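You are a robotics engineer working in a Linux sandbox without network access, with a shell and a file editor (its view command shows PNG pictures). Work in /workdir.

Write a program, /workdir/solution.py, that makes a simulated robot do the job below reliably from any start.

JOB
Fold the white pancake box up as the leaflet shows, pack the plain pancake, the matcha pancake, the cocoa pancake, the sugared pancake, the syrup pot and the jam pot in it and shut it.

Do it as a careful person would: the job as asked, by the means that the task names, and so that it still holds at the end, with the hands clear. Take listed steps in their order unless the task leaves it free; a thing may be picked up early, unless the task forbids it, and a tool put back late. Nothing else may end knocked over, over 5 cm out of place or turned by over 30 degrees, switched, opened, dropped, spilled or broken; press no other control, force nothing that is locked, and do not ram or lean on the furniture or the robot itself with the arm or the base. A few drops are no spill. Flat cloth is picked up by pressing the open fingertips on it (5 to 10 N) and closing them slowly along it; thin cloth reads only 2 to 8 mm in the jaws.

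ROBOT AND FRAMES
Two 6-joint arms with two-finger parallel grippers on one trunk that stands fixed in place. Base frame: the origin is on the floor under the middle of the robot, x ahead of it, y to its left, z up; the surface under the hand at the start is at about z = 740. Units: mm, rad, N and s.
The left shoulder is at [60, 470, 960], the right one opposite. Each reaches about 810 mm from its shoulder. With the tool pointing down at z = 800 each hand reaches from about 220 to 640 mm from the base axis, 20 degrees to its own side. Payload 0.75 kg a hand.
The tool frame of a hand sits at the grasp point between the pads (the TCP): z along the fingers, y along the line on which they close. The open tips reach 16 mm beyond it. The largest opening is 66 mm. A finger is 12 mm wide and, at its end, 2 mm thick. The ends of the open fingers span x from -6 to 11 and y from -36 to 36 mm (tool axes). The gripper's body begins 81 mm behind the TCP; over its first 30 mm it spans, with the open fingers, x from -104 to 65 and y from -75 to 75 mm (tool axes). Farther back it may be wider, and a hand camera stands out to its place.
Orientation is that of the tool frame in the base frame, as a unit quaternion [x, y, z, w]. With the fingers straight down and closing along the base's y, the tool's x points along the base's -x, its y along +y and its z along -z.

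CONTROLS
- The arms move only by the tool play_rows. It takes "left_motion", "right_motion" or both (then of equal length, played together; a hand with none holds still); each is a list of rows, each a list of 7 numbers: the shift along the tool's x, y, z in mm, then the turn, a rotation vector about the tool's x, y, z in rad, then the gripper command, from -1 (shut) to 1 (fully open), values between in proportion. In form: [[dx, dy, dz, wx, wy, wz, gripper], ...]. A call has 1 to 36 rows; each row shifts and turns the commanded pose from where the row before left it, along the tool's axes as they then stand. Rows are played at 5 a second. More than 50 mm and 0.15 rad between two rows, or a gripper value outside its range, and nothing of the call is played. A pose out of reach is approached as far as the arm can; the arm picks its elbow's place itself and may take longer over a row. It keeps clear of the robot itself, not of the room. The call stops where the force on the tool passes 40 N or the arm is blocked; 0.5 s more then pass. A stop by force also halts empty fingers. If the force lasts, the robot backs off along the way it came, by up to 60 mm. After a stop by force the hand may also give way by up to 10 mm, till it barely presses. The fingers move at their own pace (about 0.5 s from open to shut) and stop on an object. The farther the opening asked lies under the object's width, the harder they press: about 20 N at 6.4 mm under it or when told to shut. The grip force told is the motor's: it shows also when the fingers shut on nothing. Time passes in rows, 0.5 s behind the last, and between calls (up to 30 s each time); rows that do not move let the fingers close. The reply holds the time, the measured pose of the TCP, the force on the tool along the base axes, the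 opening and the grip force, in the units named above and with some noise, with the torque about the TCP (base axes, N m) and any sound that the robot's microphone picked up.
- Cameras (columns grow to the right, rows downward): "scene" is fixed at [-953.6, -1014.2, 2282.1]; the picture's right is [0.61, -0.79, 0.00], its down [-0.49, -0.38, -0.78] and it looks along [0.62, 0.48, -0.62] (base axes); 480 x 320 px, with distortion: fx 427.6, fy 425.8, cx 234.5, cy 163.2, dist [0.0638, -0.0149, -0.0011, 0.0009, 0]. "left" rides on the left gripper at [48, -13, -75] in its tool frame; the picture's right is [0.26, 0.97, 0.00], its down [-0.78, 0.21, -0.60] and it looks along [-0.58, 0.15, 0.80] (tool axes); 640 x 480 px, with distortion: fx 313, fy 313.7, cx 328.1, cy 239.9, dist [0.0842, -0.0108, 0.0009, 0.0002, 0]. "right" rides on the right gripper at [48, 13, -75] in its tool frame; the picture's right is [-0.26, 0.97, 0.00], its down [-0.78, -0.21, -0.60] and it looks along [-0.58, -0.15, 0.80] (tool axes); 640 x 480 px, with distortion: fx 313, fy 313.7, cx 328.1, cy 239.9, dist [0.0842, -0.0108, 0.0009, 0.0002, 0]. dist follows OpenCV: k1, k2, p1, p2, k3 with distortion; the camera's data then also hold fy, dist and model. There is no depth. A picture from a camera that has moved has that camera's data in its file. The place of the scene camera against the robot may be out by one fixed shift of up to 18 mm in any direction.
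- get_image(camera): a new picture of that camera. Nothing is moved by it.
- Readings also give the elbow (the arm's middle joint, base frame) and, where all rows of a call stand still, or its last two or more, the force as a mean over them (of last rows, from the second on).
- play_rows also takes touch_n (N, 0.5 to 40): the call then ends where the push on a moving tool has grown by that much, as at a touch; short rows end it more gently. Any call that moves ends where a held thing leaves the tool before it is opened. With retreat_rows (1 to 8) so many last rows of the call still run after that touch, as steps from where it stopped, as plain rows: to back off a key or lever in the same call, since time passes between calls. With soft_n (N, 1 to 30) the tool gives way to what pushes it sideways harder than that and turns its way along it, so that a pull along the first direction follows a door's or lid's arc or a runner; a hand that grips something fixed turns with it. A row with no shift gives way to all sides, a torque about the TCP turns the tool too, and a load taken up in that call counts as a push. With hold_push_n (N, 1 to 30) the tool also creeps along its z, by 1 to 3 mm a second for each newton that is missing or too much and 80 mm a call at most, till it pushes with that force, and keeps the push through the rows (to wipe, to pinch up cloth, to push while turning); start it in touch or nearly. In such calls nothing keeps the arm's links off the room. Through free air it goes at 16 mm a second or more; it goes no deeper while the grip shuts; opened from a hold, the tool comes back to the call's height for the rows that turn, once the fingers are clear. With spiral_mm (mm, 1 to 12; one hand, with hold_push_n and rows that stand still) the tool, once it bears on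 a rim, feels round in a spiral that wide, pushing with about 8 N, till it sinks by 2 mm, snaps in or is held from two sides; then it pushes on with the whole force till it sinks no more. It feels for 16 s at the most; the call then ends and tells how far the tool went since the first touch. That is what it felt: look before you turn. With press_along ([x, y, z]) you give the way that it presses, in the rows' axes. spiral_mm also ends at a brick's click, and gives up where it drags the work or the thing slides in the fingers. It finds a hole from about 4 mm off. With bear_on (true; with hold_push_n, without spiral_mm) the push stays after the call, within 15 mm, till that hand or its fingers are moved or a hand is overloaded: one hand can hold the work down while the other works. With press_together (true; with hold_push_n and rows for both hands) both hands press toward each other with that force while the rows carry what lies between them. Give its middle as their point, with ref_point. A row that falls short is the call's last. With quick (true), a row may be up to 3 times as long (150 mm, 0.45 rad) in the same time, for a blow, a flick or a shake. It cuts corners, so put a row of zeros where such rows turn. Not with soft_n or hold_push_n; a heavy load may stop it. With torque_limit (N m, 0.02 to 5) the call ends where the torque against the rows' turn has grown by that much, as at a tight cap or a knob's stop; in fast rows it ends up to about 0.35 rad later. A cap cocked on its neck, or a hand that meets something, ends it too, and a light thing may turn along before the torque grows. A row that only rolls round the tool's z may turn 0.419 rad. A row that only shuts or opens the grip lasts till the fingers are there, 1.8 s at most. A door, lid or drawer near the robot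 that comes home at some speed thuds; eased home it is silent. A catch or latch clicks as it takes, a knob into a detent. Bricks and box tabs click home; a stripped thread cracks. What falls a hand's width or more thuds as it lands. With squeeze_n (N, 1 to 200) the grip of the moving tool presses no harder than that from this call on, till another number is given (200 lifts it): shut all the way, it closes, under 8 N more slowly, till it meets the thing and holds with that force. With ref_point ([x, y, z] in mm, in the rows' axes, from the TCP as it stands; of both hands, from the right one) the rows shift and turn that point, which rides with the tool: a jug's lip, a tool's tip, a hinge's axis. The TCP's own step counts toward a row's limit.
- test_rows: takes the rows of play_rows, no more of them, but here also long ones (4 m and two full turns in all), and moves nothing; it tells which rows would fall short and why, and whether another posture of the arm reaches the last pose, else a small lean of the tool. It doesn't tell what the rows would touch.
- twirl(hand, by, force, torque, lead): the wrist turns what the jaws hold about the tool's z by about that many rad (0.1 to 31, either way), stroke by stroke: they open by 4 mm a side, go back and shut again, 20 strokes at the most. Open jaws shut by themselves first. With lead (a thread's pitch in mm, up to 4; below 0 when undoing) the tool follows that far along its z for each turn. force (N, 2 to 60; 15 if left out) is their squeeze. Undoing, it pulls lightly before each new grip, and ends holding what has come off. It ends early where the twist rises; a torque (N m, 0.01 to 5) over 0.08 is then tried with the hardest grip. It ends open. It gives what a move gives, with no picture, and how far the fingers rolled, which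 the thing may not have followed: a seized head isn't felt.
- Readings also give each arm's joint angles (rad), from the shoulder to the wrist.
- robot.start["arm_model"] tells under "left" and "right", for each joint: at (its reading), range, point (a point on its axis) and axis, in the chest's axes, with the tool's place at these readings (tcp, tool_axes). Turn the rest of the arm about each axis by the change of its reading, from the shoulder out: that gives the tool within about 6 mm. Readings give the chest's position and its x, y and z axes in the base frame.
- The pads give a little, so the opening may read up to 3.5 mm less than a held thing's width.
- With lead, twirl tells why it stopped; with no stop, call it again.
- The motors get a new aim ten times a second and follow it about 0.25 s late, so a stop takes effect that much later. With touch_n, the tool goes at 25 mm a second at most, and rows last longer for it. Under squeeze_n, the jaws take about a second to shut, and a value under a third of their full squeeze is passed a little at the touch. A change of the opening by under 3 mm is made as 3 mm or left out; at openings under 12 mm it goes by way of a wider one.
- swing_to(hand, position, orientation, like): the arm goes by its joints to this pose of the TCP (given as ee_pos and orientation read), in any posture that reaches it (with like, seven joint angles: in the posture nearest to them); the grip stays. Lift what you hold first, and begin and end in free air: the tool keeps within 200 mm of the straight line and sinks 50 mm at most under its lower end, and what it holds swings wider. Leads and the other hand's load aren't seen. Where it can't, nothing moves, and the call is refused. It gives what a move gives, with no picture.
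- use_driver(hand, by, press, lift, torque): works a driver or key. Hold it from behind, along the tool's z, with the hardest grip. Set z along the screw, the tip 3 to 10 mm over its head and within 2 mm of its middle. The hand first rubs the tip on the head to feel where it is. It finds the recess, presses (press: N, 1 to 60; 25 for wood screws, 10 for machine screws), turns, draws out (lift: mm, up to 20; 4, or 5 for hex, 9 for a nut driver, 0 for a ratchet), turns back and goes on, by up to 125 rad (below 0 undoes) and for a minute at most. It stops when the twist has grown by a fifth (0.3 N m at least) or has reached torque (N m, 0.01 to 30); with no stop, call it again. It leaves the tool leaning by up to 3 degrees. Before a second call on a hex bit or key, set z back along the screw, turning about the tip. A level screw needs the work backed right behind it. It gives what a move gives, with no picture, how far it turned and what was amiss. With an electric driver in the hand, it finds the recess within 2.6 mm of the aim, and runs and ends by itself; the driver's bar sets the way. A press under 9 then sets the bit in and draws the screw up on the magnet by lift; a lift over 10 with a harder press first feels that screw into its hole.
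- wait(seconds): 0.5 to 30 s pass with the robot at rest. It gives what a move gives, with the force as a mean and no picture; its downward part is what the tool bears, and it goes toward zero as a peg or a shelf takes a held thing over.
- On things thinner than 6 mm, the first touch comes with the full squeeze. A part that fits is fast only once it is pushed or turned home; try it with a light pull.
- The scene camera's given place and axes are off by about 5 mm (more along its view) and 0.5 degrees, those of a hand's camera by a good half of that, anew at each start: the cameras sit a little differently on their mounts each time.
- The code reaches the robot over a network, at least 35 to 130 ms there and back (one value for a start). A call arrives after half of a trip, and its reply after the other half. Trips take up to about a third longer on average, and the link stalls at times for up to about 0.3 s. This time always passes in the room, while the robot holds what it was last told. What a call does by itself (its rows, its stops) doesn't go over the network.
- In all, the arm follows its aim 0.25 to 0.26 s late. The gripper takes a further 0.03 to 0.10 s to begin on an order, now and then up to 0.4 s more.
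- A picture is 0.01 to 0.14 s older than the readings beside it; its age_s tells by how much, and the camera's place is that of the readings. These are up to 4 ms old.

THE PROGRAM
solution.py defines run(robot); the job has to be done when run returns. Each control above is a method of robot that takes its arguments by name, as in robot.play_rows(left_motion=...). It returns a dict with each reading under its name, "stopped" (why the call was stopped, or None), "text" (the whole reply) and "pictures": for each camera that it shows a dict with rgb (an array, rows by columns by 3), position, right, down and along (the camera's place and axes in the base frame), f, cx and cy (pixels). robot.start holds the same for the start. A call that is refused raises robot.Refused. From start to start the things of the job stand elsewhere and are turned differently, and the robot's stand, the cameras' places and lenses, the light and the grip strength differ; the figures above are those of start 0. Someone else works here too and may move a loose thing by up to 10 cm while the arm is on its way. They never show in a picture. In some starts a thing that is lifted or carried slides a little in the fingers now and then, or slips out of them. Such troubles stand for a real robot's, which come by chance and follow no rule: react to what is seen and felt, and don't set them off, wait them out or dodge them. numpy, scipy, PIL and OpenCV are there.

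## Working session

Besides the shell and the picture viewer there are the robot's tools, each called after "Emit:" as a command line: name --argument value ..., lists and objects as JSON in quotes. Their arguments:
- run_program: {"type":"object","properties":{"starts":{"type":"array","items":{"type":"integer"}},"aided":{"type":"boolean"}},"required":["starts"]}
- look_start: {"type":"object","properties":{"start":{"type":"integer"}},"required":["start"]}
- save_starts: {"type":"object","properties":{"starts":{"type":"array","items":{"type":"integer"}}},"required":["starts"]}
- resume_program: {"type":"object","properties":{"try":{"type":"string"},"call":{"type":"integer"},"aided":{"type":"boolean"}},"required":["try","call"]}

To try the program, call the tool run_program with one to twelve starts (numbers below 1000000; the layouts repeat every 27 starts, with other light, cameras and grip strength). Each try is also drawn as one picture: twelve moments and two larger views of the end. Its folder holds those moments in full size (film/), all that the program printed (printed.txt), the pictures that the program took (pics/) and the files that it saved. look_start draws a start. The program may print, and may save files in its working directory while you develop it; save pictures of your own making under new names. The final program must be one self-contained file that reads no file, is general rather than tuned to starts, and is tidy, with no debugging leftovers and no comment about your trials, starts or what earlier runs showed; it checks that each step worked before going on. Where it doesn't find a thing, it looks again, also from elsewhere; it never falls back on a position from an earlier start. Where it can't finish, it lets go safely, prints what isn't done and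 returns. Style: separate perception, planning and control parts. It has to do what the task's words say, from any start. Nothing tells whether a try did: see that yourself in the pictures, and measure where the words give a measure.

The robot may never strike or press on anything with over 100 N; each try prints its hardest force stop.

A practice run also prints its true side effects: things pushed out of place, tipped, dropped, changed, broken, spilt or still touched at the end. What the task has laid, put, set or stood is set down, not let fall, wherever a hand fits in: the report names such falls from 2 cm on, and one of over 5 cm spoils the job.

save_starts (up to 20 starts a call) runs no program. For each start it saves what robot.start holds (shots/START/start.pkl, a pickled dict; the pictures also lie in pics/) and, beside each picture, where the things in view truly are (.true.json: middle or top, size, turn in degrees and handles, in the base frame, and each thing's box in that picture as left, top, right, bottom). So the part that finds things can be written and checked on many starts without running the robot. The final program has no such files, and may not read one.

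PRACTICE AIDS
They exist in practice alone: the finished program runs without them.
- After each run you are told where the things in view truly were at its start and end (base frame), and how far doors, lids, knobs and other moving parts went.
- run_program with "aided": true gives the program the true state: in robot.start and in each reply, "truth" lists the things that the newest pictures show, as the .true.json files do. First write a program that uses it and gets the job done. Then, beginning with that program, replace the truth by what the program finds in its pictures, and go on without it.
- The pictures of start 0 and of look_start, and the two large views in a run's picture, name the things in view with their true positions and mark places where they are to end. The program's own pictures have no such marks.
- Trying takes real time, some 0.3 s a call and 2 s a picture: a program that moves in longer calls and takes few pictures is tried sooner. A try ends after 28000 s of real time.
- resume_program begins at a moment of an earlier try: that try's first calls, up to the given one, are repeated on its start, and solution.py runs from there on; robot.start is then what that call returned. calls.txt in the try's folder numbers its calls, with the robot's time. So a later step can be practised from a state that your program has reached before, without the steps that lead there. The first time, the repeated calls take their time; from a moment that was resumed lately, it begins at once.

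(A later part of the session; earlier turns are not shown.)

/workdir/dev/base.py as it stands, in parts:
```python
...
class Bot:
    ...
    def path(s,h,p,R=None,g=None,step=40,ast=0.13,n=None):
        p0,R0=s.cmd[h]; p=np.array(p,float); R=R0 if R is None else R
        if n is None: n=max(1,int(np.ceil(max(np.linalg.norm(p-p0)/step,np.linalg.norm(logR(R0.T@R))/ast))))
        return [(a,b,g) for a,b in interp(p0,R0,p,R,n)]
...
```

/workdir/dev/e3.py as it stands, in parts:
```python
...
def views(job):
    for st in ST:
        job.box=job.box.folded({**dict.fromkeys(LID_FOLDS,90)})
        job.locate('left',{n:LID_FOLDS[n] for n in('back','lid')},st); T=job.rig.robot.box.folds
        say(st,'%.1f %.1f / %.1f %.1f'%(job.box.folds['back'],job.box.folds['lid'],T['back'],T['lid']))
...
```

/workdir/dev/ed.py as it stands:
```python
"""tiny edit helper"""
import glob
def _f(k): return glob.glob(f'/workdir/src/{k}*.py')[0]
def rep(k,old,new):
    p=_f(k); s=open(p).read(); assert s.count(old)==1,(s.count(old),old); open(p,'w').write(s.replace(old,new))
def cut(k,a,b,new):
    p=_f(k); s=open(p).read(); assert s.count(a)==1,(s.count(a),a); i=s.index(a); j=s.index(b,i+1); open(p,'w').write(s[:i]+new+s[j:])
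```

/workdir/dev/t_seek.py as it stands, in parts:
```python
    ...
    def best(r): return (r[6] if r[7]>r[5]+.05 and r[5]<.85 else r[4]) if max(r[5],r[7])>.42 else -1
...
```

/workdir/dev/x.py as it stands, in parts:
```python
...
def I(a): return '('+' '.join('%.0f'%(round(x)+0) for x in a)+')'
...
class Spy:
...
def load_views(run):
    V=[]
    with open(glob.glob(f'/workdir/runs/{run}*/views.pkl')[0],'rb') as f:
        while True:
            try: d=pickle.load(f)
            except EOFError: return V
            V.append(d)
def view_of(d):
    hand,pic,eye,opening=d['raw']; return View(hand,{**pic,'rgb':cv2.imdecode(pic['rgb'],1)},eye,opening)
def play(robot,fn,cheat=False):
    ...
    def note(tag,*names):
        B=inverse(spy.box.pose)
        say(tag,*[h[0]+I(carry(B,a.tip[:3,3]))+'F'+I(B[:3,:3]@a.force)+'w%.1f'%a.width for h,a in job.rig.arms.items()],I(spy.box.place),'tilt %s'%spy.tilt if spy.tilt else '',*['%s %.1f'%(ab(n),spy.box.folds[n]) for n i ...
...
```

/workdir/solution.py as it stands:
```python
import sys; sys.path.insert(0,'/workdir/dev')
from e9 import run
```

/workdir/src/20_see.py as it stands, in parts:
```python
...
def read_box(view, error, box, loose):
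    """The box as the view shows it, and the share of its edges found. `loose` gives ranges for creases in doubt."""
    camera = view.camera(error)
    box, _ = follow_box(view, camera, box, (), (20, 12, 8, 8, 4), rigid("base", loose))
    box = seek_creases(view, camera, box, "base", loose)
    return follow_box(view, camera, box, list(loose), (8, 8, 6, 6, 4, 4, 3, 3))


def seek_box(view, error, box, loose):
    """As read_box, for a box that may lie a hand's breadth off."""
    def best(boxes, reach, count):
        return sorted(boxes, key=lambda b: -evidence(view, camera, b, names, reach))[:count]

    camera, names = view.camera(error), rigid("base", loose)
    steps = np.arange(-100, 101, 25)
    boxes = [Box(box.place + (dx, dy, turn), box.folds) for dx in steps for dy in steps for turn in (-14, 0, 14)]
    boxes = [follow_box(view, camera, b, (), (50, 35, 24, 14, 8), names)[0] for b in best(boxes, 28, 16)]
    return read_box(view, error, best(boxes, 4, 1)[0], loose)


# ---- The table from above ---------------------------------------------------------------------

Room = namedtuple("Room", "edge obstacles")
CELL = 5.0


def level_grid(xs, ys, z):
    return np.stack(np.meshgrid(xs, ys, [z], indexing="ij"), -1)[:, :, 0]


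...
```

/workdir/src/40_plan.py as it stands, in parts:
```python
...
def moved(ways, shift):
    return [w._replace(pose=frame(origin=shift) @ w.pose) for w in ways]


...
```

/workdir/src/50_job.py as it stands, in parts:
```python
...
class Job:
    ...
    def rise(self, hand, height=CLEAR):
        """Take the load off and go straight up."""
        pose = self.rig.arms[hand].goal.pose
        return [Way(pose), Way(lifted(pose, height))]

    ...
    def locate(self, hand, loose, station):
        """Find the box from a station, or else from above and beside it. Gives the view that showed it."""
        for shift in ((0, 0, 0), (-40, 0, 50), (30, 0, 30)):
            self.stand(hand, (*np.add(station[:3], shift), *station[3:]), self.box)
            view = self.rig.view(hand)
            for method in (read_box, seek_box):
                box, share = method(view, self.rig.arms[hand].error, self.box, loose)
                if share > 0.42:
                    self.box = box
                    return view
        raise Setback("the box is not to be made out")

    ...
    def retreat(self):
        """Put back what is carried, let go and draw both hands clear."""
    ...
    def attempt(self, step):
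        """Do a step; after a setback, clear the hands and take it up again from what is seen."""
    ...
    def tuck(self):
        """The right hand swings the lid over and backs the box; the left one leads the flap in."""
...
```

```bash
cd /workdir; dev/lg 1; cat /tmp/seek.txt; grep "tuck\|press_lid\|take_front" $(ls -d runs/* | tail -1)/verb.txt | sed 's/front [0-9].*back/back/; s/top .*back/back/; s/ n[fb]e.*//; s/ front .*//; s/ top .*//' | cut -c1-110
```

```text
== 096_start49
dragged l(-28 80 58)F(0 -3 10)w0.0 r(6 -83 63)F(0 -2 0)w66.0 (355 -1 0)  back 88.9 lid 37.7 flap 56.9
done l(-37 69 179)F(2 -5 1)w65.7 r(-24 -378 261)F(1 0 0)w65.7 (354 -22 0)  back 89.9 lid 92.6 flap 87.5


1132 tuck:471 r (5 -72 74) e(1 -1 2) F(0 -2 0) w66 (355 -22 0) back 89 lid 26
1133 tuck:472 r (4 -62 63) e(1 -2 -1) F(-1 -1 0) w66 (356 -21 0) back 90 lid 52 flap 57
1135 tuck:473 l (-24 79 58) e(-4 1 0) F(0 -3 10) w0 (355 -1 0) back 89 lid 38
1137 tuck:473 l (-24 79 72) e(-3 1 -2) F(0 1 -1) w0 (355 -1 0) back 89 lid 37
1140 tuck:474 l (2 16 163) e(0 1 1) F(0 1 0) w60 (356 -1 0) back 88 lid 38 flap 77
1143 tuck:475 l (1 25 123) e(2 0 1) F(1 1 0) w60 (357 -10 0) back 83 lid 58 flap 94
1145 tuck:479 l (5 20 108) e(-3 -4 2) F(2 -2 1) w61 (353 -16 0) back 83 lid 62 flap 118
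1145 tuck:479 r (7 -67 63) e(-3 2 1) F(-1 -1 0) w66 (353 -16 0) back 83 lid 62 flap 118
1148 tuck:481 l (7 41 75) e(-5 -6 5) F(-1 0 0) w44 (352 -18 1) back 87 lid 74 flap 124
1152 tuck:482 l (4 50 59) e(-1 -1 2) F(-1 1 0) w61 (354 -22 0) back 89 lid 92 flap 88
1152 tuck:482 r (6 -61 63) e(1 0 1) F(1 0 -1) w66 (354 -22 0) back 89 lid 92 flap 88
1154 press_lid:490 l (4 50 59) e(-2 0 -1) F(1 -2 4) w61 (354 -22 0) back 90 lid 92 flap 88
1177 press_lid:496 l (4 50 120) e(-1 0 -1) F(3 -4 0) w61 (354 -22 0) back 90 lid 93 flap 88
1180 tuck:484 r (6 -121 83) e(1 -2 -1) F(0 0 -1) w66 (354 -22 0) back 90 lid 93 flap 88
```

```bash
cd /workdir; cat > dev/e9.py <<'E'
import x
from x import *
def go(job,note):
    self=job; spy=job.rig.robot; count=[0]; rise=Job.rise; pt=x.plan_tuck; tuck=Job.tuck
    def tuck_(self): count[0]+=1; note('tuck','back','lid','flap'); tuck(self)
    def plan(box):
        a,b,l,p=pt(box)
        if count[0]==1 and box is not ORIGIN: return a[:2]+moved(a[2:],vec(0,21,0)),moved(b,vec(0,21,0)),l,p
        return a,b,l,p
    def drag(self,hand,height=CLEAR):
        if height==72 and count[0]==2:
            g=self.rig.arms['left'].goal
            self.go('left',moved([g],vec(8,36,0)),8); note('dragged','back','lid','flap')
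        return rise(self,hand,height)
    Job.rise=drag; x.plan_tuck=plan; Job.tuck=tuck_
    job.attempt(Job.shut); note('done','back','lid','flap'); job.retreat()
def run(robot): x.play(robot,go)
E
cat > dev/tk <<'E'
grep "tuck\|press_lid\|take_front\|retreat" $(ls -d /workdir/runs/* | tail -1)/verb.txt | sed 's/front [0-9].*back/back/; s/top .*back/back/; s/ n[fb]e.*//; s/ front .*//; s/ top .*//' | cut -c1-110
E
chmod +x dev/tk
```

```text
(no output)
```

Emit:
resume_program --try "075_start49" --call 369 --aided true

```text
start 49: the program ran to its end; ended at 1201 s after 29 calls; force stops 0; side effects: none; picture: runs/097_start49/film.png
truly, at the start (base frame, mm): white pancake box middle [333.0, -94.0, 741.0], turned -177.0 degrees; plain pancake middle [465.0, 242.0, 756.0], turned 134.0 degrees; white pancake box inside top [333.0, -96.0, 743.0], turned -177.0 degrees; matcha pancake middle [525.0, 181.0, 756.0], turned -146.0 degrees; cocoa pancake middle [529.0, 305.0, 756.0], turned -66.0 degrees; sugared pancake middle [589.0, 243.0, 756.0], turned 14.0 degrees; syrup pot middle [594.0, 368.0, 756.0], turned -46.0 degrees; jam pot middle [654.0, 306.0, 756.0], turned -46.0 degrees; white pancake box front wall middle [328.0, 14.0, 741.0], turned to -0.0 degrees (shut 90.0, open 0.0); white pancake box wall top middle [326.0, 44.0, 741.0], turned to -0.0 degrees (shut 90.0, open 0.0); white pancake box left side middle [461.0, -88.0, 741.0], turned to 0.0 degrees (shut 90.0, open 0.0); white pancake box inner wall middle [325.0, 73.0, 741.0], turned to -0.0 degrees (shut 90.0, open 0.0); white pancake box left front ear middle [455.0, 19.0, 741.0], turned to -0.0 degrees (shut 90.0, open 0.0); white pancake box right side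 middle [205.0, -100.0, 741.0], turned to -0.0 degrees (shut 90.0, open 0.0); white pancake box back wall middle [338.0, -202.0, 741.0], turned to -0.0 degrees (shut 90.0, open 0.0); white pancake box right front ear middle [200.0, 7.0, 741.0], turned to -0.0 degrees (shut 90.0, open 0.0)
truly, at the end (base frame, mm): white pancake box middle [355.0, -22.0, 741.0], turned -179.0 degrees; steel tray middle [561.0, 276.0, 746.0], turned -46.0 degrees; white pancake box wall top middle [354.0, 57.0, 795.0], turned to 84.7 degrees (shut 90.0, open 0.0); white pancake box back wall middle [356.0, -103.0, 768.0], turned to 89.8 degrees (shut 90.0, open 0.0); white pancake box front wall middle [354.0, 60.0, 768.0], turned to 89.5 degrees (shut 90.0, open 0.0); white pancake box lid middle [355.0, -27.0, 791.0], turned to 92.7 degrees (shut 90.0, open 0.0)
truly, parts that move: white pancake box front wall turns from 90 (shut) to 0 (open) degrees: -0 at the start, -0 to 89.5 on the way, 89.5 at the end; white pancake box wall top turns from 90 (shut) to 0 (open) degrees: -0 at the start, -0 to 84.7 on the way, 84.7 at the end; white pancake box left side turns from 90 (shut) to 0 (open) degrees: 0 at the start, 0 to 89.6 on the way, 89.6 at the end; white pancake box inner wall turns from 90 (shut) to 0 (open) degrees: -0 at the start, -0 to 94.5 on the way, 94.5 at the end; white pancake box left front ear turns from 90 (shut) to 0 (open) degrees: -0 at the start, -0 to -0 on the way, -0 at the end; white pancake box right side turns from 90 (shut) to 0 (open) degrees: -0 at the start, -0 to 89.5 on the way, 89.5 at the end; white pancake box back wall turns from 90 (shut) to 0 (open) degrees: -0 at the start, -0 to 90.5 on the way, 89.8 at the end; white pancake box right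 front ear turns from 90 (shut) to 0 (open) degrees: -0 at the start, -0 to 89.6 on the way, 89.6 at the end
```

```bash
cd /workdir; dev/lg 1; cat /tmp/seek.txt; dev/tk | head -70
```

```text
== 097_start49
tuck l(-37 73 181)F(-2 4 -3)w66.0 r(-25 -377 263)F(1 1 0)w65.7 (356 -23 0)  back 39.8 lid 17.6 flap 57.0
done l(-37 69 179)F(1 -2 0)w66.0 r(-31 -378 261)F(1 0 0)w65.7 (355 -22 1)  back 89.8 lid 92.7 flap 87.4


40 views; seek time 2.5318476674500006 ; unperturbed: seek better by .05 & differing: []
now 120 wrong 31 none 0
best 120 wrong 1 none 0
075_start49 39 l [20.52, 0.57, 22.96, 0.65, 0.83]
tuck l(-37 73 181)F(-2 4 -3)w66.0 r(-25 -377 263)F(1 1 0)w65.7 (356 -23 0)  back 39.8 lid 17.6 flap 57.0
1132 tuck:471 r (5 -72 74) e(1 -2 0) F(0 -2 1) w66 (355 -22 0) back 90 lid 26
1134 tuck:472 r (4 -61 63) e(1 -3 -1) F(-1 -1 2) w66 (356 -22 0) back 90 lid 52 flap 57
1136 tuck:473 l (-28 78 72) e(0 1 -1) F(1 -1 -1) w0 (356 -22 0) back 90 lid 52 flap 57
1139 tuck:474 l (2 57 163) e(-1 0 1) F(-2 3 -2) w60 (356 -21 0) back 90 lid 52 flap 57
1142 tuck:475 l (2 57 123) e(0 -1 1) F(1 -1 0) w60 (356 -21 0) back 90 lid 57 flap 61
1144 tuck:479 l (5 47 108) e(-3 -5 4) F(-1 1 1) w60 (354 -22 1) back 90 lid 58 flap 89
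1144 tuck:479 r (5 -61 63) e(-3 1 1) F(-2 -4 -1) w66 (354 -22 1) back 90 lid 58 flap 89
1148 tuck:481 l (5 44 75) e(-4 -4 5) F(1 2 0) w45 (354 -21 1) back 90 lid 71 flap 120
1152 tuck:482 l (4 50 59) e(-1 0 5) F(0 1 0) w60 (355 -22 1) back 89 lid 91 flap 89
1152 tuck:482 r (4 -61 63) e(1 0 1) F(0 0 1) w66 (355 -22 1) back 89 lid 91 flap 89
1153 press_lid:490 l (4 50 59) e(-2 1 0) F(2 -2 4) w61 (355 -22 1) back 89 lid 92 flap 88
1177 press_lid:496 l (4 50 120) e(0 -1 -1) F(1 -3 0) w60 (355 -22 1) back 90 lid 93 flap 87
1179 tuck:484 r (3 -121 83) e(1 0 0) F(1 0 -1) w66 (355 -22 1) back 90 lid 93 flap 87
1191 retreat:113 r (-37 -381 305) e(-1 -1 2) F(-1 0 0) w66 (355 -22 1) back 90 lid 93 flap 87 ns 90
1196 retreat:113 l (-42 70 224) e(-1 0 0) F(1 -1 0) w66 (355 -22 1) back 90 lid 93 flap 87 ns 90
```

```bash
cd /workdir; python3 - <<'E'
import sys; sys.path.insert(0,'dev')
from ed import *
rep('20','''    return read_box(view, error, best(boxes, 4, 1)[0], loose)

''','''    return read_box(view, error, best(boxes, 4, 1)[0], loose)


def find_box(view, error, box, loose):
    """The box about where it was, unless another place fits the view clearly better."""
    here = read_box(view, error, box, loose)
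    if here[1] > 0.85:
        return here
    elsewhere = seek_box(view, error, box, loose)
    return elsewhere if elsewhere[1] > here[1] + 0.06 else here

''')
rep('50','''            for method in (read_box, seek_box):
                box, share = method(view, self.rig.arms[hand].error, self.box, loose)
                if share > 0.42:
                    self.box = box
                    return view
''','''            box, share = find_box(view, self.rig.arms[hand].error, self.box, loose)
            if share > 0.42:
                self.box = box
                return view
''')
E
cat > dev/t_seek2.py <<'E'
import sys; sys.path.insert(0,'/workdir/dev')
from x import *
n=m=0
for f in sorted(glob.glob('/workdir/runs/07[0-9]_*/views.pkl'))[::-1]:
    run=f.split('/')[-2]
    for i,d in enumerate([v for v in load_views(run) if v['tag'].startswith('box')]):
        view=view_of(d); a=(view,d['error'],Box(*d['prior']),d['loose']); ref,s0=read_box(*a); n+=1
        if s0>.85: continue
        b,s=find_box(*a); m+=1
        if s!=s0: print(run,i,view.hand[0],'%.2f %.2f'%(s0,s),I(ref.place-d['place']),I(b.place-d['place']),[(k,round(ref.folds[k]),round(b.folds[k]),round(d['folds'][k])) for k in d['loose'] if abs(ref.folds[k]-b.folds[k])>3],flush=True)
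    print(run,n,m,flush=True)
E
(OMP_NUM_THREADS=1 nohup python3 dev/t_seek2.py > /tmp/seek2.txt 2>&1 &)
cat > dev/e9.py <<'E'
import x
from x import *
def go(job,note):
    self=job; spy=job.rig.robot; count=[0]; rise=Job.rise; tuck=Job.tuck
    def tuck_(self): count[0]+=1; note('tuck','back','lid','flap'); tuck(self)
    def drag(self,hand,height=CLEAR):
        if height==72 and count[0]<3:
            g=self.rig.arms['left'].goal
            self.go('left',moved([g],vec(8,(0,30,42)[count[0]],0)),8); note('dragged','back','lid','flap')
        return rise(self,hand,height)
    Job.rise=drag; Job.tuck=tuck_
    job.attempt(Job.shut); note('done','back','lid','flap'); job.retreat()
def run(robot): x.play(robot,go)
E
```

```text
(no output)
```

Emit:
resume_program --try "075_start49" --call 369 --aided true

```text
start 49: the program ran to its end; ended at 1291 s after 54 calls; force stops 0; side effects: none; picture: runs/098_start49/film.png
truly, at the start (base frame, mm): white pancake box middle [333.0, -94.0, 741.0], turned -177.0 degrees; plain pancake middle [465.0, 242.0, 756.0], turned 134.0 degrees; white pancake box inside top [333.0, -96.0, 743.0], turned -177.0 degrees; matcha pancake middle [525.0, 181.0, 756.0], turned -146.0 degrees; cocoa pancake middle [529.0, 305.0, 756.0], turned -66.0 degrees; sugared pancake middle [589.0, 243.0, 756.0], turned 14.0 degrees; syrup pot middle [594.0, 368.0, 756.0], turned -46.0 degrees; jam pot middle [654.0, 306.0, 756.0], turned -46.0 degrees; white pancake box front wall middle [328.0, 14.0, 741.0], turned to -0.0 degrees (shut 90.0, open 0.0); white pancake box wall top middle [326.0, 44.0, 741.0], turned to -0.0 degrees (shut 90.0, open 0.0); white pancake box left side middle [461.0, -88.0,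 741.0], turned to 0.0 degrees (shut 90.0, open 0.0); white pancake box inner wall middle [325.0, 73.0, 741.0], turned to -0.0 degrees (shut 90.0, open 0.0); white pancake box left front ear middle [455.0, 19.0, 741.0], turned to -0.0 degrees (shut 90.0, open 0.0); white pancake box right side middle [205.0, -100.0, 741.0], turned to -0.0 degrees (shut 90.0, open 0.0); white pancake box back wall middle [338.0, -202.0, 741.0], turned to -0.0 degrees (shut 90.0, open 0.0); white pancake box right front ear middle [200.0, 7.0, 741.0], turned to -0.0 degrees (shut 90.0, open 0.0)
truly, at the end (base frame, mm): white pancake box middle [358.0, -19.0, 741.0], turned -180.0 degrees; steel tray middle [561.0, 276.0, 746.0], turned -46.0 degrees; white pancake box wall top middle [358.0, 60.0, 795.0], turned to 83.5 degrees (shut 90.0, open 0.0); white pancake box back wall middle [359.0, -102.0, 768.0], turned to 87.6 degrees (shut 90.0, open 0.0); white pancake box front wall middle [358.0, 63.0, 768.0], turned to 89.5 degrees (shut 90.0, open 0.0); white pancake box lid flap middle [358.0, 51.0, 772.0], turned to 87.2 degrees (shut 90.0, open 0.0); white pancake box lid middle [358.0, -26.0, 794.0], turned to 92.5 degrees (shut 90.0, open 0.0)
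truly, parts that move: white pancake box front wall turns from 90 (shut) to 0 (open) degrees: -0 at the start, -0 to 90.4 on the way, 89.5 at the end; white pancake box wall top turns from 90 (shut) to 0 (open) degrees: -0 at the start, -0 to 84.8 on the way, 83.5 at the end; white pancake box left side turns from 90 (shut) to 0 (open) degrees: 0 at the start, 0 to 89.6 on the way, 89.6 at the end; white pancake box inner wall turns from 90 (shut) to 0 (open) degrees: -0 at the start, -0 to 95.9 on the way, 95.6 at the end; white pancake box left front ear turns from 90 (shut) to 0 (open) degrees: -0 at the start, -0 to -0 on the way, -0 at the end; white pancake box right side turns from 90 (shut) to 0 (open) degrees: -0 at the start, -0 to 89.5 on the way, 89.5 at the end; white pancake box back wall turns from 90 (shut) to 0 (open) degrees: -0 at the start, -0 to 90.5 on the way, 87.6 at the end; white pancake box right front ear turns from 90 (shut) to 0 (open) degrees: -0 at the start, -0 to 89.9 on the way, 89.6 at the end
```

```bash
cd /workdir; dev/lg 1; cat /tmp/seek2.txt; dev/tk | head -70
```

```text
== 098_start49
tuck l(-37 73 181)F(-2 4 -3)w66.0 r(-25 -377 263)F(1 1 0)w65.7 (356 -23 0)  back 39.8 lid 17.6 flap 57.0
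dragged l(-29 81 58)F(1 -3 9)w0.0 r(4 -89 63)F(0 -1 0)w66.0 (358 5 -1)  back 85.9 lid 35.5 flap 56.9
SETBACK 1153 the flap does not bend ['shut:509', 'tuck:477'] (361 8 -2) top 85 back 83 lid 36 flap 57 nbe 89 nw 88 fbe 90 fw 87
 odd 1170 l d(0 -32 2) s0.39 back 40/46 lid 96/26
tuck l(-40 71 179)F(2 -3 1)w66.0 r(-30 -378 263)F(0 0 -1)w65.7 (360 -22 0)  back 45.2 lid 25.5 flap 57.0
dragged l(-29 129 39)F(1 0 -1)w0.0 r(4 -59 66)F(-1 -2 1)w65.7 (360 -22 0)  back 90.5 lid 52.0 flap 56.9
done l(-36 68 179)F(1 -5 1)w66.0 r(-27 -380 263)F(2 1 1)w65.7 (358 -19 0)  back 87.6 lid 92.5 flap 87.2


078_start114 4 3
077_start114 25 10
077_start111 49 17
075_start49 89 29
075_start47 0 r 0.21 1.00 (28 2 -6) (-5 0 0) []
tuck l(-37 73 181)F(-2 4 -3)w66.0 r(-25 -377 263)F(1 1 0)w65.7 (356 -23 0)  back 39.8 lid 17.6 flap 57.0
1136 tuck:470 r (5 -72 74) e(1 -1 1) F(-1 -2 1) w66 (355 -22 0) back 90 lid 26
1137 tuck:471 r (5 -61 63) e(1 -2 -1) F(0 -1 0) w66 (355 -22 0) back 90 lid 52 flap 57
1139 tuck:472 l (-23 81 58) e(-5 0 0) F(1 -3 9) w0 (358 5 -1) back 86 lid 36
1141 tuck:472 l (-23 80 72) e(-2 0 -2) F(2 0 -2) w0 (358 6 -1) back 86 lid 35
1145 tuck:473 l (0 9 163) e(0 1 0) F(-1 0 -1) w60 (358 6 -1) back 86 lid 35 flap 57
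1148 tuck:474 l (-3 7 123) e(4 -2 21) F(-3 5 11) w62 (361 7 -2) back 74 lid 53 flap 64
1153 tuck:476 l (-6 80 180) e(-1 0 -1) F(0 0 -1) w66 (361 8 -2) back 83 lid 36 flap 57
SETBACK 1153 the flap does not bend ['shut:509', 'tuck:477'] (361 8 -2) back 83 lid 36 flap 57
1156 retreat:112 r (3 -128 130) e(1 -2 -1) F(2 0 -2) w66 (361 10 -1) back 61 lid 30 flap 57
1162 retreat:112 l (-5 93 222) e(0 1 0) F(2 -1 1) w66 (361 10 -1)
1184 take_front:336 l (-13 79 26) e(-2 -1 2) F(-3 3 -1) w40 (361 10 -1) back 46 ns 90
1186 take_front:337 l (-13 81 26) e(-1 -1 2) F(-1 2 0) w8 (361 8 -1) back 46 ns 90
1187 take_front:341 l (-15 80 26) e(0 0 2) F(-1 3 0) w8 (360 -22 0) back 45 ns 90
tuck l(-40 71 179)F(2 -3 1)w66.0 r(-30 -378 263)F(0 0 -1)w65.7 (360 -22 0)  back 45.2 lid 25.5 flap 57.0
1218 tuck:470 r (3 -71 74) e(1 0 4) F(-3 -2 2) w66 (360 -22 0) back 84 lid 37
1219 tuck:471 r (3 -59 63) e(1 0 2) F(0 -1 2) w66 (360 -22 0) back 90 lid 52 flap 57
1222 tuck:472 l (-20 121 58) e(-9 8 -19) F(1 0 -1) w0 (360 -22 0) back 90 lid 52
1224 tuck:472 l (-20 120 72) e(-2 2 -3) F(1 0 -3) w0 (360 -21 0) back 90 lid 52
1227 tuck:473 l (2 37 163) e(0 1 -1) F(-1 3 -2) w60 (360 -21 0) back 90 lid 51 flap 57
1230 tuck:474 l (2 37 123) e(0 0 2) F(1 -1 2) w60 (360 -21 0) back 89 lid 56 flap 81
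1231 tuck:478 l (5 25 108) e(-4 -4 3) F(0 5 1) w61 (358 -20 1) back 90 lid 58 flap 122
1231 tuck:478 r (4 -61 63) e(0 2 3) F(1 -4 0) w66 (358 -20 1) back 90 lid 58 flap 122
1235 tuck:480 l (7 41 75) e(-5 -6 3) F(-2 1 0) w44 (356 -17 1) back 90 lid 71 flap 127
1239 tuck:481 l (4 48 59) e(-1 -1 3) F(-2 3 0) w60 (358 -19 0) back 89 lid 91 flap 89
1239 tuck:481 r (5 -62 63) e(1 1 4) F(0 0 1) w66 (358 -19 0) back 89 lid 91 flap 89
1240 press_lid:489 l (4 48 59) e(-2 0 0) F(1 -2 3) w60 (358 -19 0) back 90 lid 92 flap 88
1264 press_lid:495 l (4 48 120) e(-1 -2 -1) F(2 -3 -1) w60 (358 -19 0) back 88 lid 92 flap 87
1266 tuck:483 r (5 -122 83) e(2 2 1) F(1 1 0) w66 (358 -19 0) back 88 lid 92 flap 87
1281 retreat:112 r (-34 -384 307) e(1 0 0) F(1 1 1) w66 (358 -19 0) back 88 lid 92 flap 87 ns 90
1286 retreat:112 l (-42 68 223) e(-1 0 0) F(1 -1 -1) w66 (358 -19 0) back 88 lid 92 flap 87 ns 90
```

```bash
cd /workdir; dev/build; wc -l solution.py; awk 'length>120' solution.py | wc -l; python3 -m pyflakes solution.py 2>&1 | head; cat dev/mont.py; python3 dev/mont.py 092; sleep 420; cat /tmp/seek2.txt
```

```text
1768 solution.py
0
python3.13: No module named pyflakes
from PIL import Image
import glob,sys
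W=Image.new('RGB',(6*280,4*210))
for i,d in enumerate(sorted(glob.glob('runs/%s_*'%sys.argv[1]))):
    fs=sorted(glob.glob(d+'/pics/*_left.png'))
    for k,f in enumerate(fs[-2:]): W.paste(Image.open(f).convert('RGB').resize((280,210)),((i%6)*280,((i//6)*2+k)*210))
W.save('pics/packed%s.png'%sys.argv[1])
078_start114 4 3
077_start114 25 10
077_start111 49 17
075_start49 89 29
075_start47 0 r 0.21 1.00 (28 2 -6) (-5 0 0) []
075_start47 129 42
075_start46 141 42
075_start45 181 60
075_start44 0 r 0.18 1.00 (25 2 -7) (-6 2 0) []
075_start44 222 79
075_start42 0 r 0.30 0.94 (11 2 -3) (-1 -2 0) []
075_start42 264 92
075_start40 0 r 0.18 1.00 (-29 -3 4) (0 -6 -1) []
```

View /workdir/pics/packed092.png

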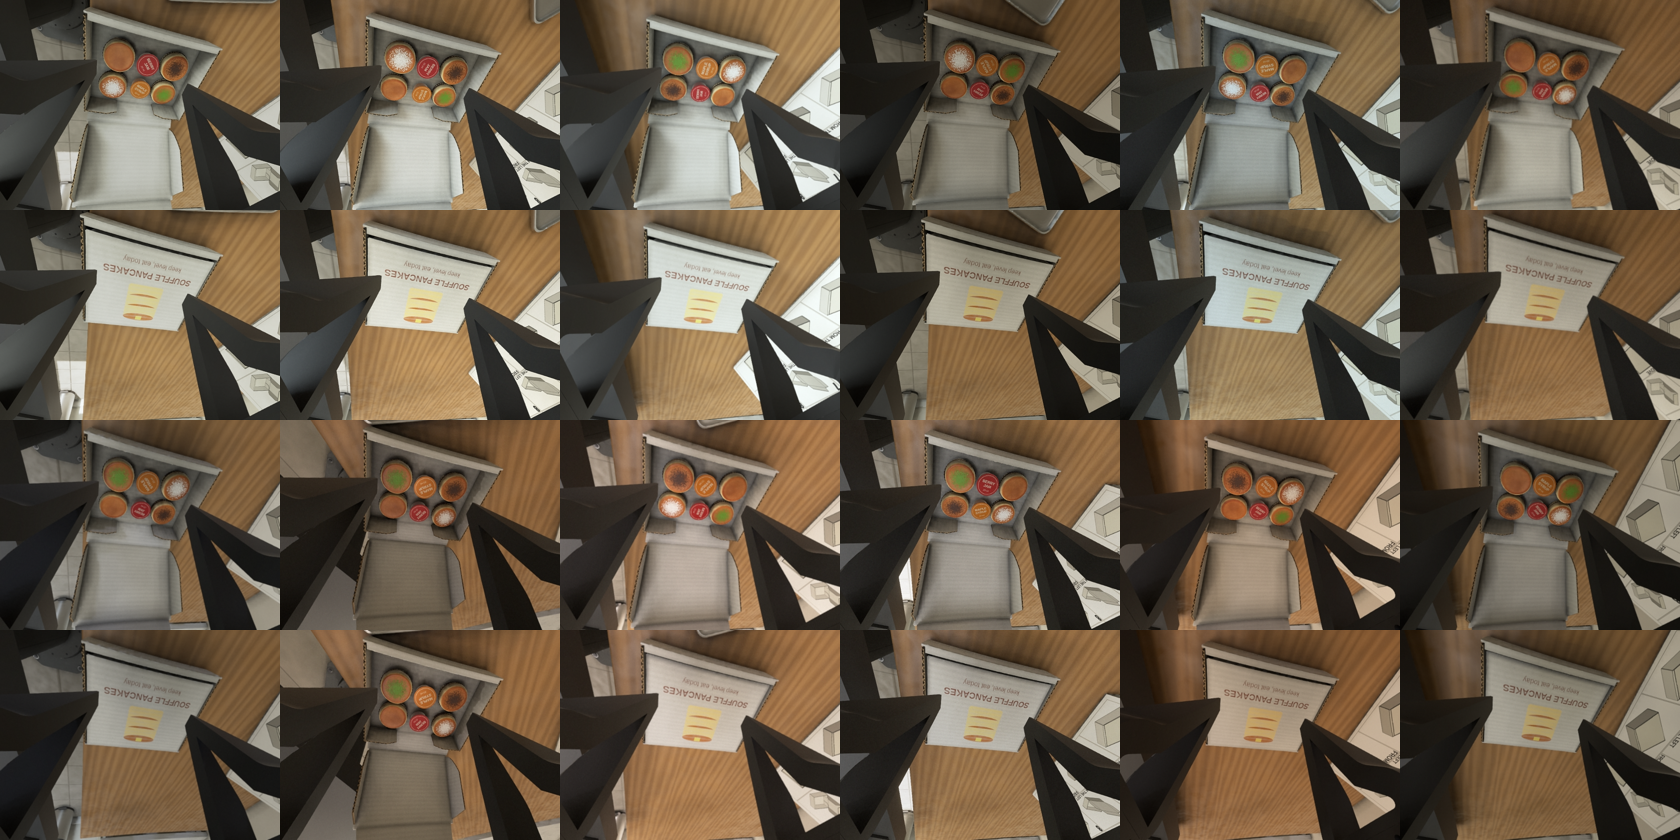

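Emit:
run_program --starts '[1080,1081,1082,1083,1084,1085,1086,1087,1088,1089,1090,1091]'

```text
start 1080: the program ran to its end; ended at 1338 s after 414 calls; force stops 0; side effects: none; picture: runs/099_start1080/film.png
truly, at the start (base frame, mm): white pancake box middle [356.0, -38.0, 741.0], turned -163.0 degrees; plain pancake middle [477.0, 241.0, 756.0], turned -104.0 degrees; white pancake box inside top [356.0, -40.0, 743.0], turned -163.0 degrees; matcha pancake middle [498.0, 325.0, 756.0], turned -24.0 degrees; cocoa pancake middle [390.0, 262.0, 756.0], turned 56.0 degrees; sugared pancake middle [410.0, 346.0, 756.0], turned 136.0 degrees; syrup pot middle [302.0, 284.0, 756.0], turned 76.0 degrees; jam pot middle [323.0, 367.0, 756.0], turned 76.0 degrees; white pancake box front wall middle [324.0, 66.0, 741.0], turned to -0.0 degrees (shut 90.0, open 0.0); white pancake box wall top middle [315.0, 94.0, 741.0], turned to -0.0 degrees (shut 90.0, open 0.0); white pancake box right side middle [233.0, -76.0, 741.0], turned to 0.0 degrees (shut 90.0, open 0.0); white pancake box inner wall middle [306.0, 122.0, 741.0], turned to -0.0 degrees (shut 90.0, open 0.0); steel tray middle [398.0, 305.0, 746.0], turned 76.0 degrees; white pancake box back wall middle [388.0, -141.0, 741.0], turned to -0.0 degrees (shut 90.0, open 0.0); white pancake box left front ear middle [447.0, 103.0, 741.0], turned to -0.0 degrees (shut 90.0, open 0.0); white pancake box right back ear middle [265.0, -178.0, 741.0], turned to 0.0 degrees (shut 90.0, open 0.0)
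truly, at the end (base frame, mm): white pancake box middle [360.0, -24.0, 741.0], turned -179.0 degrees; steel tray middle [398.0, 305.0, 746.0], turned 76.0 degrees; white pancake box wall top middle [359.0, 55.0, 795.0], turned to 86.1 degrees (shut 90.0, open 0.0); white pancake box back wall middle [361.0, -106.0, 768.0], turned to 88.6 degrees (shut 90.0, open 0.0); white pancake box front wall middle [359.0, 58.0, 768.0], turned to 89.5 degrees (shut 90.0, open 0.0); white pancake box inner wall middle [359.0, 51.0, 769.0], turned to 93.1 degrees (shut 90.0, open 0.0); white pancake box right front ear middle [286.0, 54.0, 768.0], turned to 89.6 degrees (shut 90.0, open 0.0); white pancake box lid flap middle [359.0, 47.0, 766.0], turned to 86.1 degrees (shut 90.0, open 0.0); white pancake box lid middle [360.0, -30.0, 791.0], turned to 93.8 degrees (shut 90.0, open 0.0)
truly, parts that move: white pancake box front wall turns from 90 (shut) to 0 (open) degrees: -0 at the start, -0 to 90.9 on the way, 89.5 at the end; white pancake box wall top turns from 90 (shut) to 0 (open) degrees: -0 at the start, -0 to 96.7 on the way, 86.1 at the end; white pancake box right side turns from 90 (shut) to 0 (open) degrees: 0 at the start, 0 to 153.9 on the way, 90 at the end; white pancake box inner wall turns from 90 (shut) to 0 (open) degrees: -0 at the start, -0 to 109.4 on the way, 93.1 at the end; white pancake box back wall turns from 90 (shut) to 0 (open) degrees: -0 at the start, -0.2 to 90.5 on the way, 88.6 at the end; white pancake box left front ear turns from 90 (shut) to 0 (open) degrees: -0 at the start, -56.2 to 149.1 on the way, 89.6 at the end; white pancake box right back ear turns from 90 (shut) to 0 (open) degrees: 0 at the start, -55.9 to 154.1 on the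 way, 89.6 at the end; white pancake box left side turns from 90 (shut) to 0 (open) degrees: 0 at the start, 0 to 154 on the way, 90 at the end
The box is folded, packed and shut.

start 1081: the program ran to its end; ended at 1255 s after 403 calls; force stops 0; side effects: none; picture: runs/099_start1081/film.png
truly, at the start (base frame, mm): white pancake box middle [429.0, -114.0, 741.0], turned 163.0 degrees; plain pancake middle [493.0, 210.0, 756.0], turned -92.0 degrees; white pancake box inside top [428.0, -115.0, 743.0], turned 163.0 degrees; matcha pancake middle [496.0, 296.0, 756.0], turned -12.0 degrees; cocoa pancake middle [403.0, 213.0, 756.0], turned 68.0 degrees; sugared pancake middle [406.0, 299.0, 756.0], turned 148.0 degrees; syrup pot middle [313.0, 216.0, 756.0], turned 88.0 degrees; jam pot middle [316.0, 302.0, 756.0], turned 88.0 degrees; white pancake box right front ear middle [337.0, 26.0, 741.0], turned to -0.0 degrees (shut 90.0, open 0.0); white pancake box right side middle [306.0, -76.0, 741.0], turned to 0.0 degrees (shut 90.0, open 0.0); white pancake box front wall middle [460.0, -10.0, 741.0], turned to -0.0 degrees (shut 90.0, open 0.0); white pancake box right back ear middle [275.0, -179.0, 741.0], turned to 0.0 degrees (shut 90.0, open 0.0); white pancake box wall top middle [469.0, 19.0, 741.0], turned to -0.0 degrees (shut 90.0, open 0.0); white pancake box inner wall middle [477.0, 47.0, 741.0], turned to -0.0 degrees (shut 90.0, open 0.0); white pancake box back wall middle [397.0, -217.0, 741.0], turned to -0.0 degrees (shut 90.0, open 0.0); steel tray middle [402.0, 256.0, 746.0], turned 88.0 degrees
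truly, at the end (base frame, mm): white pancake box middle [348.0, -12.0, 741.0], turned -179.0 degrees; steel tray middle [402.0, 256.0, 746.0], turned 88.0 degrees; white pancake box wall top middle [347.0, 66.0, 795.0], turned to 86.2 degrees (shut 90.0, open 0.0); white pancake box front wall middle [347.0, 69.0, 768.0], turned to 89.5 degrees (shut 90.0, open 0.0); white pancake box back wall middle [349.0, -94.0, 768.0], turned to 89.3 degrees (shut 90.0, open 0.0); white pancake box inner wall middle [347.0, 62.0, 769.0], turned to 93.1 degrees (shut 90.0, open 0.0); white pancake box right front ear middle [274.0, 65.0, 768.0], turned to 89.6 degrees (shut 90.0, open 0.0); white pancake box right back ear middle [276.0, -92.0, 768.0], turned to 89.6 degrees (shut 90.0, open 0.0); white pancake box lid flap middle [347.0, 58.0, 766.0], turned to 87.2 degrees (shut 90.0, open 0.0); white pancake box lid middle [348.0, -18.0, 791.0], turned to 92.9 degrees (shut 90.0, open 0.0)
truly, parts that move: white pancake box right front ear turns from 90 (shut) to 0 (open) degrees: -0 at the start, -35.5 to 148.7 on the way, 89.6 at the end; white pancake box right side turns from 90 (shut) to 0 (open) degrees: 0 at the start, 0 to 148.5 on the way, 89.5 at the end; white pancake box front wall turns from 90 (shut) to 0 (open) degrees: -0 at the start, -0 to 91.1 on the way, 89.5 at the end; white pancake box right back ear turns from 90 (shut) to 0 (open) degrees: 0 at the start, -35.5 to 148.9 on the way, 89.6 at the end; white pancake box wall top turns from 90 (shut) to 0 (open) degrees: -0 at the start, -0.3 to 96.3 on the way, 86.2 at the end; white pancake box inner wall turns from 90 (shut) to 0 (open) degrees: -0 at the start, -0.2 to 108.8 on the way, 93.1 at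 the end; white pancake box back wall turns from 90 (shut) to 0 (open) degrees: -0 at the start, -0.3 to 90.5 on the way, 89.3 at the end; white pancake box right lid wing turns from 90 (shut) to 0 (open) degrees: 0 at the start, 0 to 148.8 on the way, 88.9 at the end
The box is folded, packed and shut.

start 1082: the program ran to its end; ended at 1322 s after 386 calls; force stops 0; side effects: none; picture: runs/099_start1082/film.png
truly, at the start (base frame, mm): white pancake box middle [415.0, -110.0, 741.0], turned 165.0 degrees; plain pancake middle [332.0, 227.0, 756.0], turned 145.0 degrees; white pancake box inside top [415.0, -111.0, 743.0], turned 165.0 degrees; matcha pancake middle [402.0, 177.0, 756.0], turned -135.0 degrees; cocoa pancake middle [384.0, 300.0, 756.0], turned -55.0 degrees; sugared pancake middle [454.0, 251.0, 756.0], turned 25.0 degrees; syrup pot middle [436.0, 374.0, 756.0], turned -35.0 degrees; jam pot middle [506.0, 324.0, 756.0], turned -35.0 degrees; white pancake box right front ear middle [320.0, 28.0, 741.0], turned to -0.0 degrees (shut 90.0, open 0.0); white pancake box right side middle [292.0, -76.0, 741.0], turned to 0.0 degrees (shut 90.0, open 0.0); steel tray middle [420.0, 277.0, 746.0], turned -35.0 degrees; white pancake box front wall middle [444.0, -5.0, 741.0], turned to -0.0 degrees (shut 90.0, open 0.0); white pancake box wall top middle [452.0, 24.0, 741.0], turned to -0.0 degrees (shut 90.0, open 0.0); white pancake box inner wall middle [460.0, 52.0, 741.0], turned to -0.0 degrees (shut 90.0, open 0.0); white pancake box right back ear middle [263.0, -179.0, 741.0], turned to 0.0 degrees (shut 90.0, open 0.0); white pancake box back wall middle [386.0, -214.0, 741.0], turned to -0.0 degrees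 (shut 90.0, open 0.0)
truly, at the end (base frame, mm): white pancake box middle [354.0, -16.0, 741.0], turned -178.0 degrees; steel tray middle [420.0, 277.0, 746.0], turned -35.0 degrees; white pancake box wall top middle [352.0, 63.0, 795.0], turned to 86.7 degrees (shut 90.0, open 0.0); white pancake box back wall middle [357.0, -98.0, 768.0], turned to 89.6 degrees (shut 90.0, open 0.0); white pancake box front wall middle [352.0, 66.0, 768.0], turned to 89.5 degrees (shut 90.0, open 0.0); white pancake box right back ear middle [284.0, -96.0, 768.0], turned to 89.6 degrees (shut 90.0, open 0.0); white pancake box inner wall middle [352.0, 59.0, 769.0], turned to 92.5 degrees (shut 90.0, open 0.0); white pancake box right front ear middle [280.0, 61.0, 768.0], turned to 89.6 degrees (shut 90.0, open 0.0); white pancake box lid flap middle [353.0, 55.0, 766.0], turned to 87.2 degrees (shut 90.0, open 0.0); white pancake box lid middle [355.0, -21.0, 791.0], turned to 92.9 degrees (shut 90.0, open 0.0)
truly, parts that move: white pancake box right front ear turns from 90 (shut) to 0 (open) degrees: -0 at the start, -32.5 to 148.1 on the way, 89.6 at the end; white pancake box right side turns from 90 (shut) to 0 (open) degrees: 0 at the start, 0 to 147.8 on the way, 89.9 at the end; white pancake box front wall turns from 90 (shut) to 0 (open) degrees: -0 at the start, -0 to 90.8 on the way, 89.5 at the end; white pancake box wall top turns from 90 (shut) to 0 (open) degrees: -0 at the start, -0 to 96.6 on the way, 86.7 at the end; white pancake box inner wall turns from 90 (shut) to 0 (open) degrees: -0 at the start, -0 to 109.2 on the way, 92.5 at the end; white pancake box right back ear turns from 90 (shut) to 0 (open) degrees: 0 at the start, -32.5 to 149.3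 on the way, 89.6 at the end; white pancake box back wall turns from 90 (shut) to 0 (open) degrees: -0 at the start, -0.2 to 90.5 on the way, 89.6 at the end; white pancake box right lid wing turns from 90 (shut) to 0 (open) degrees: 0 at the start, 0 to 145.8 on the way, 88.1 at the end
The box is folded, packed and shut.

start 1083: the program ran to its end; ended at 1282 s after 394 calls; force stops 0; side effects: none; picture: runs/099_start1083/film.png
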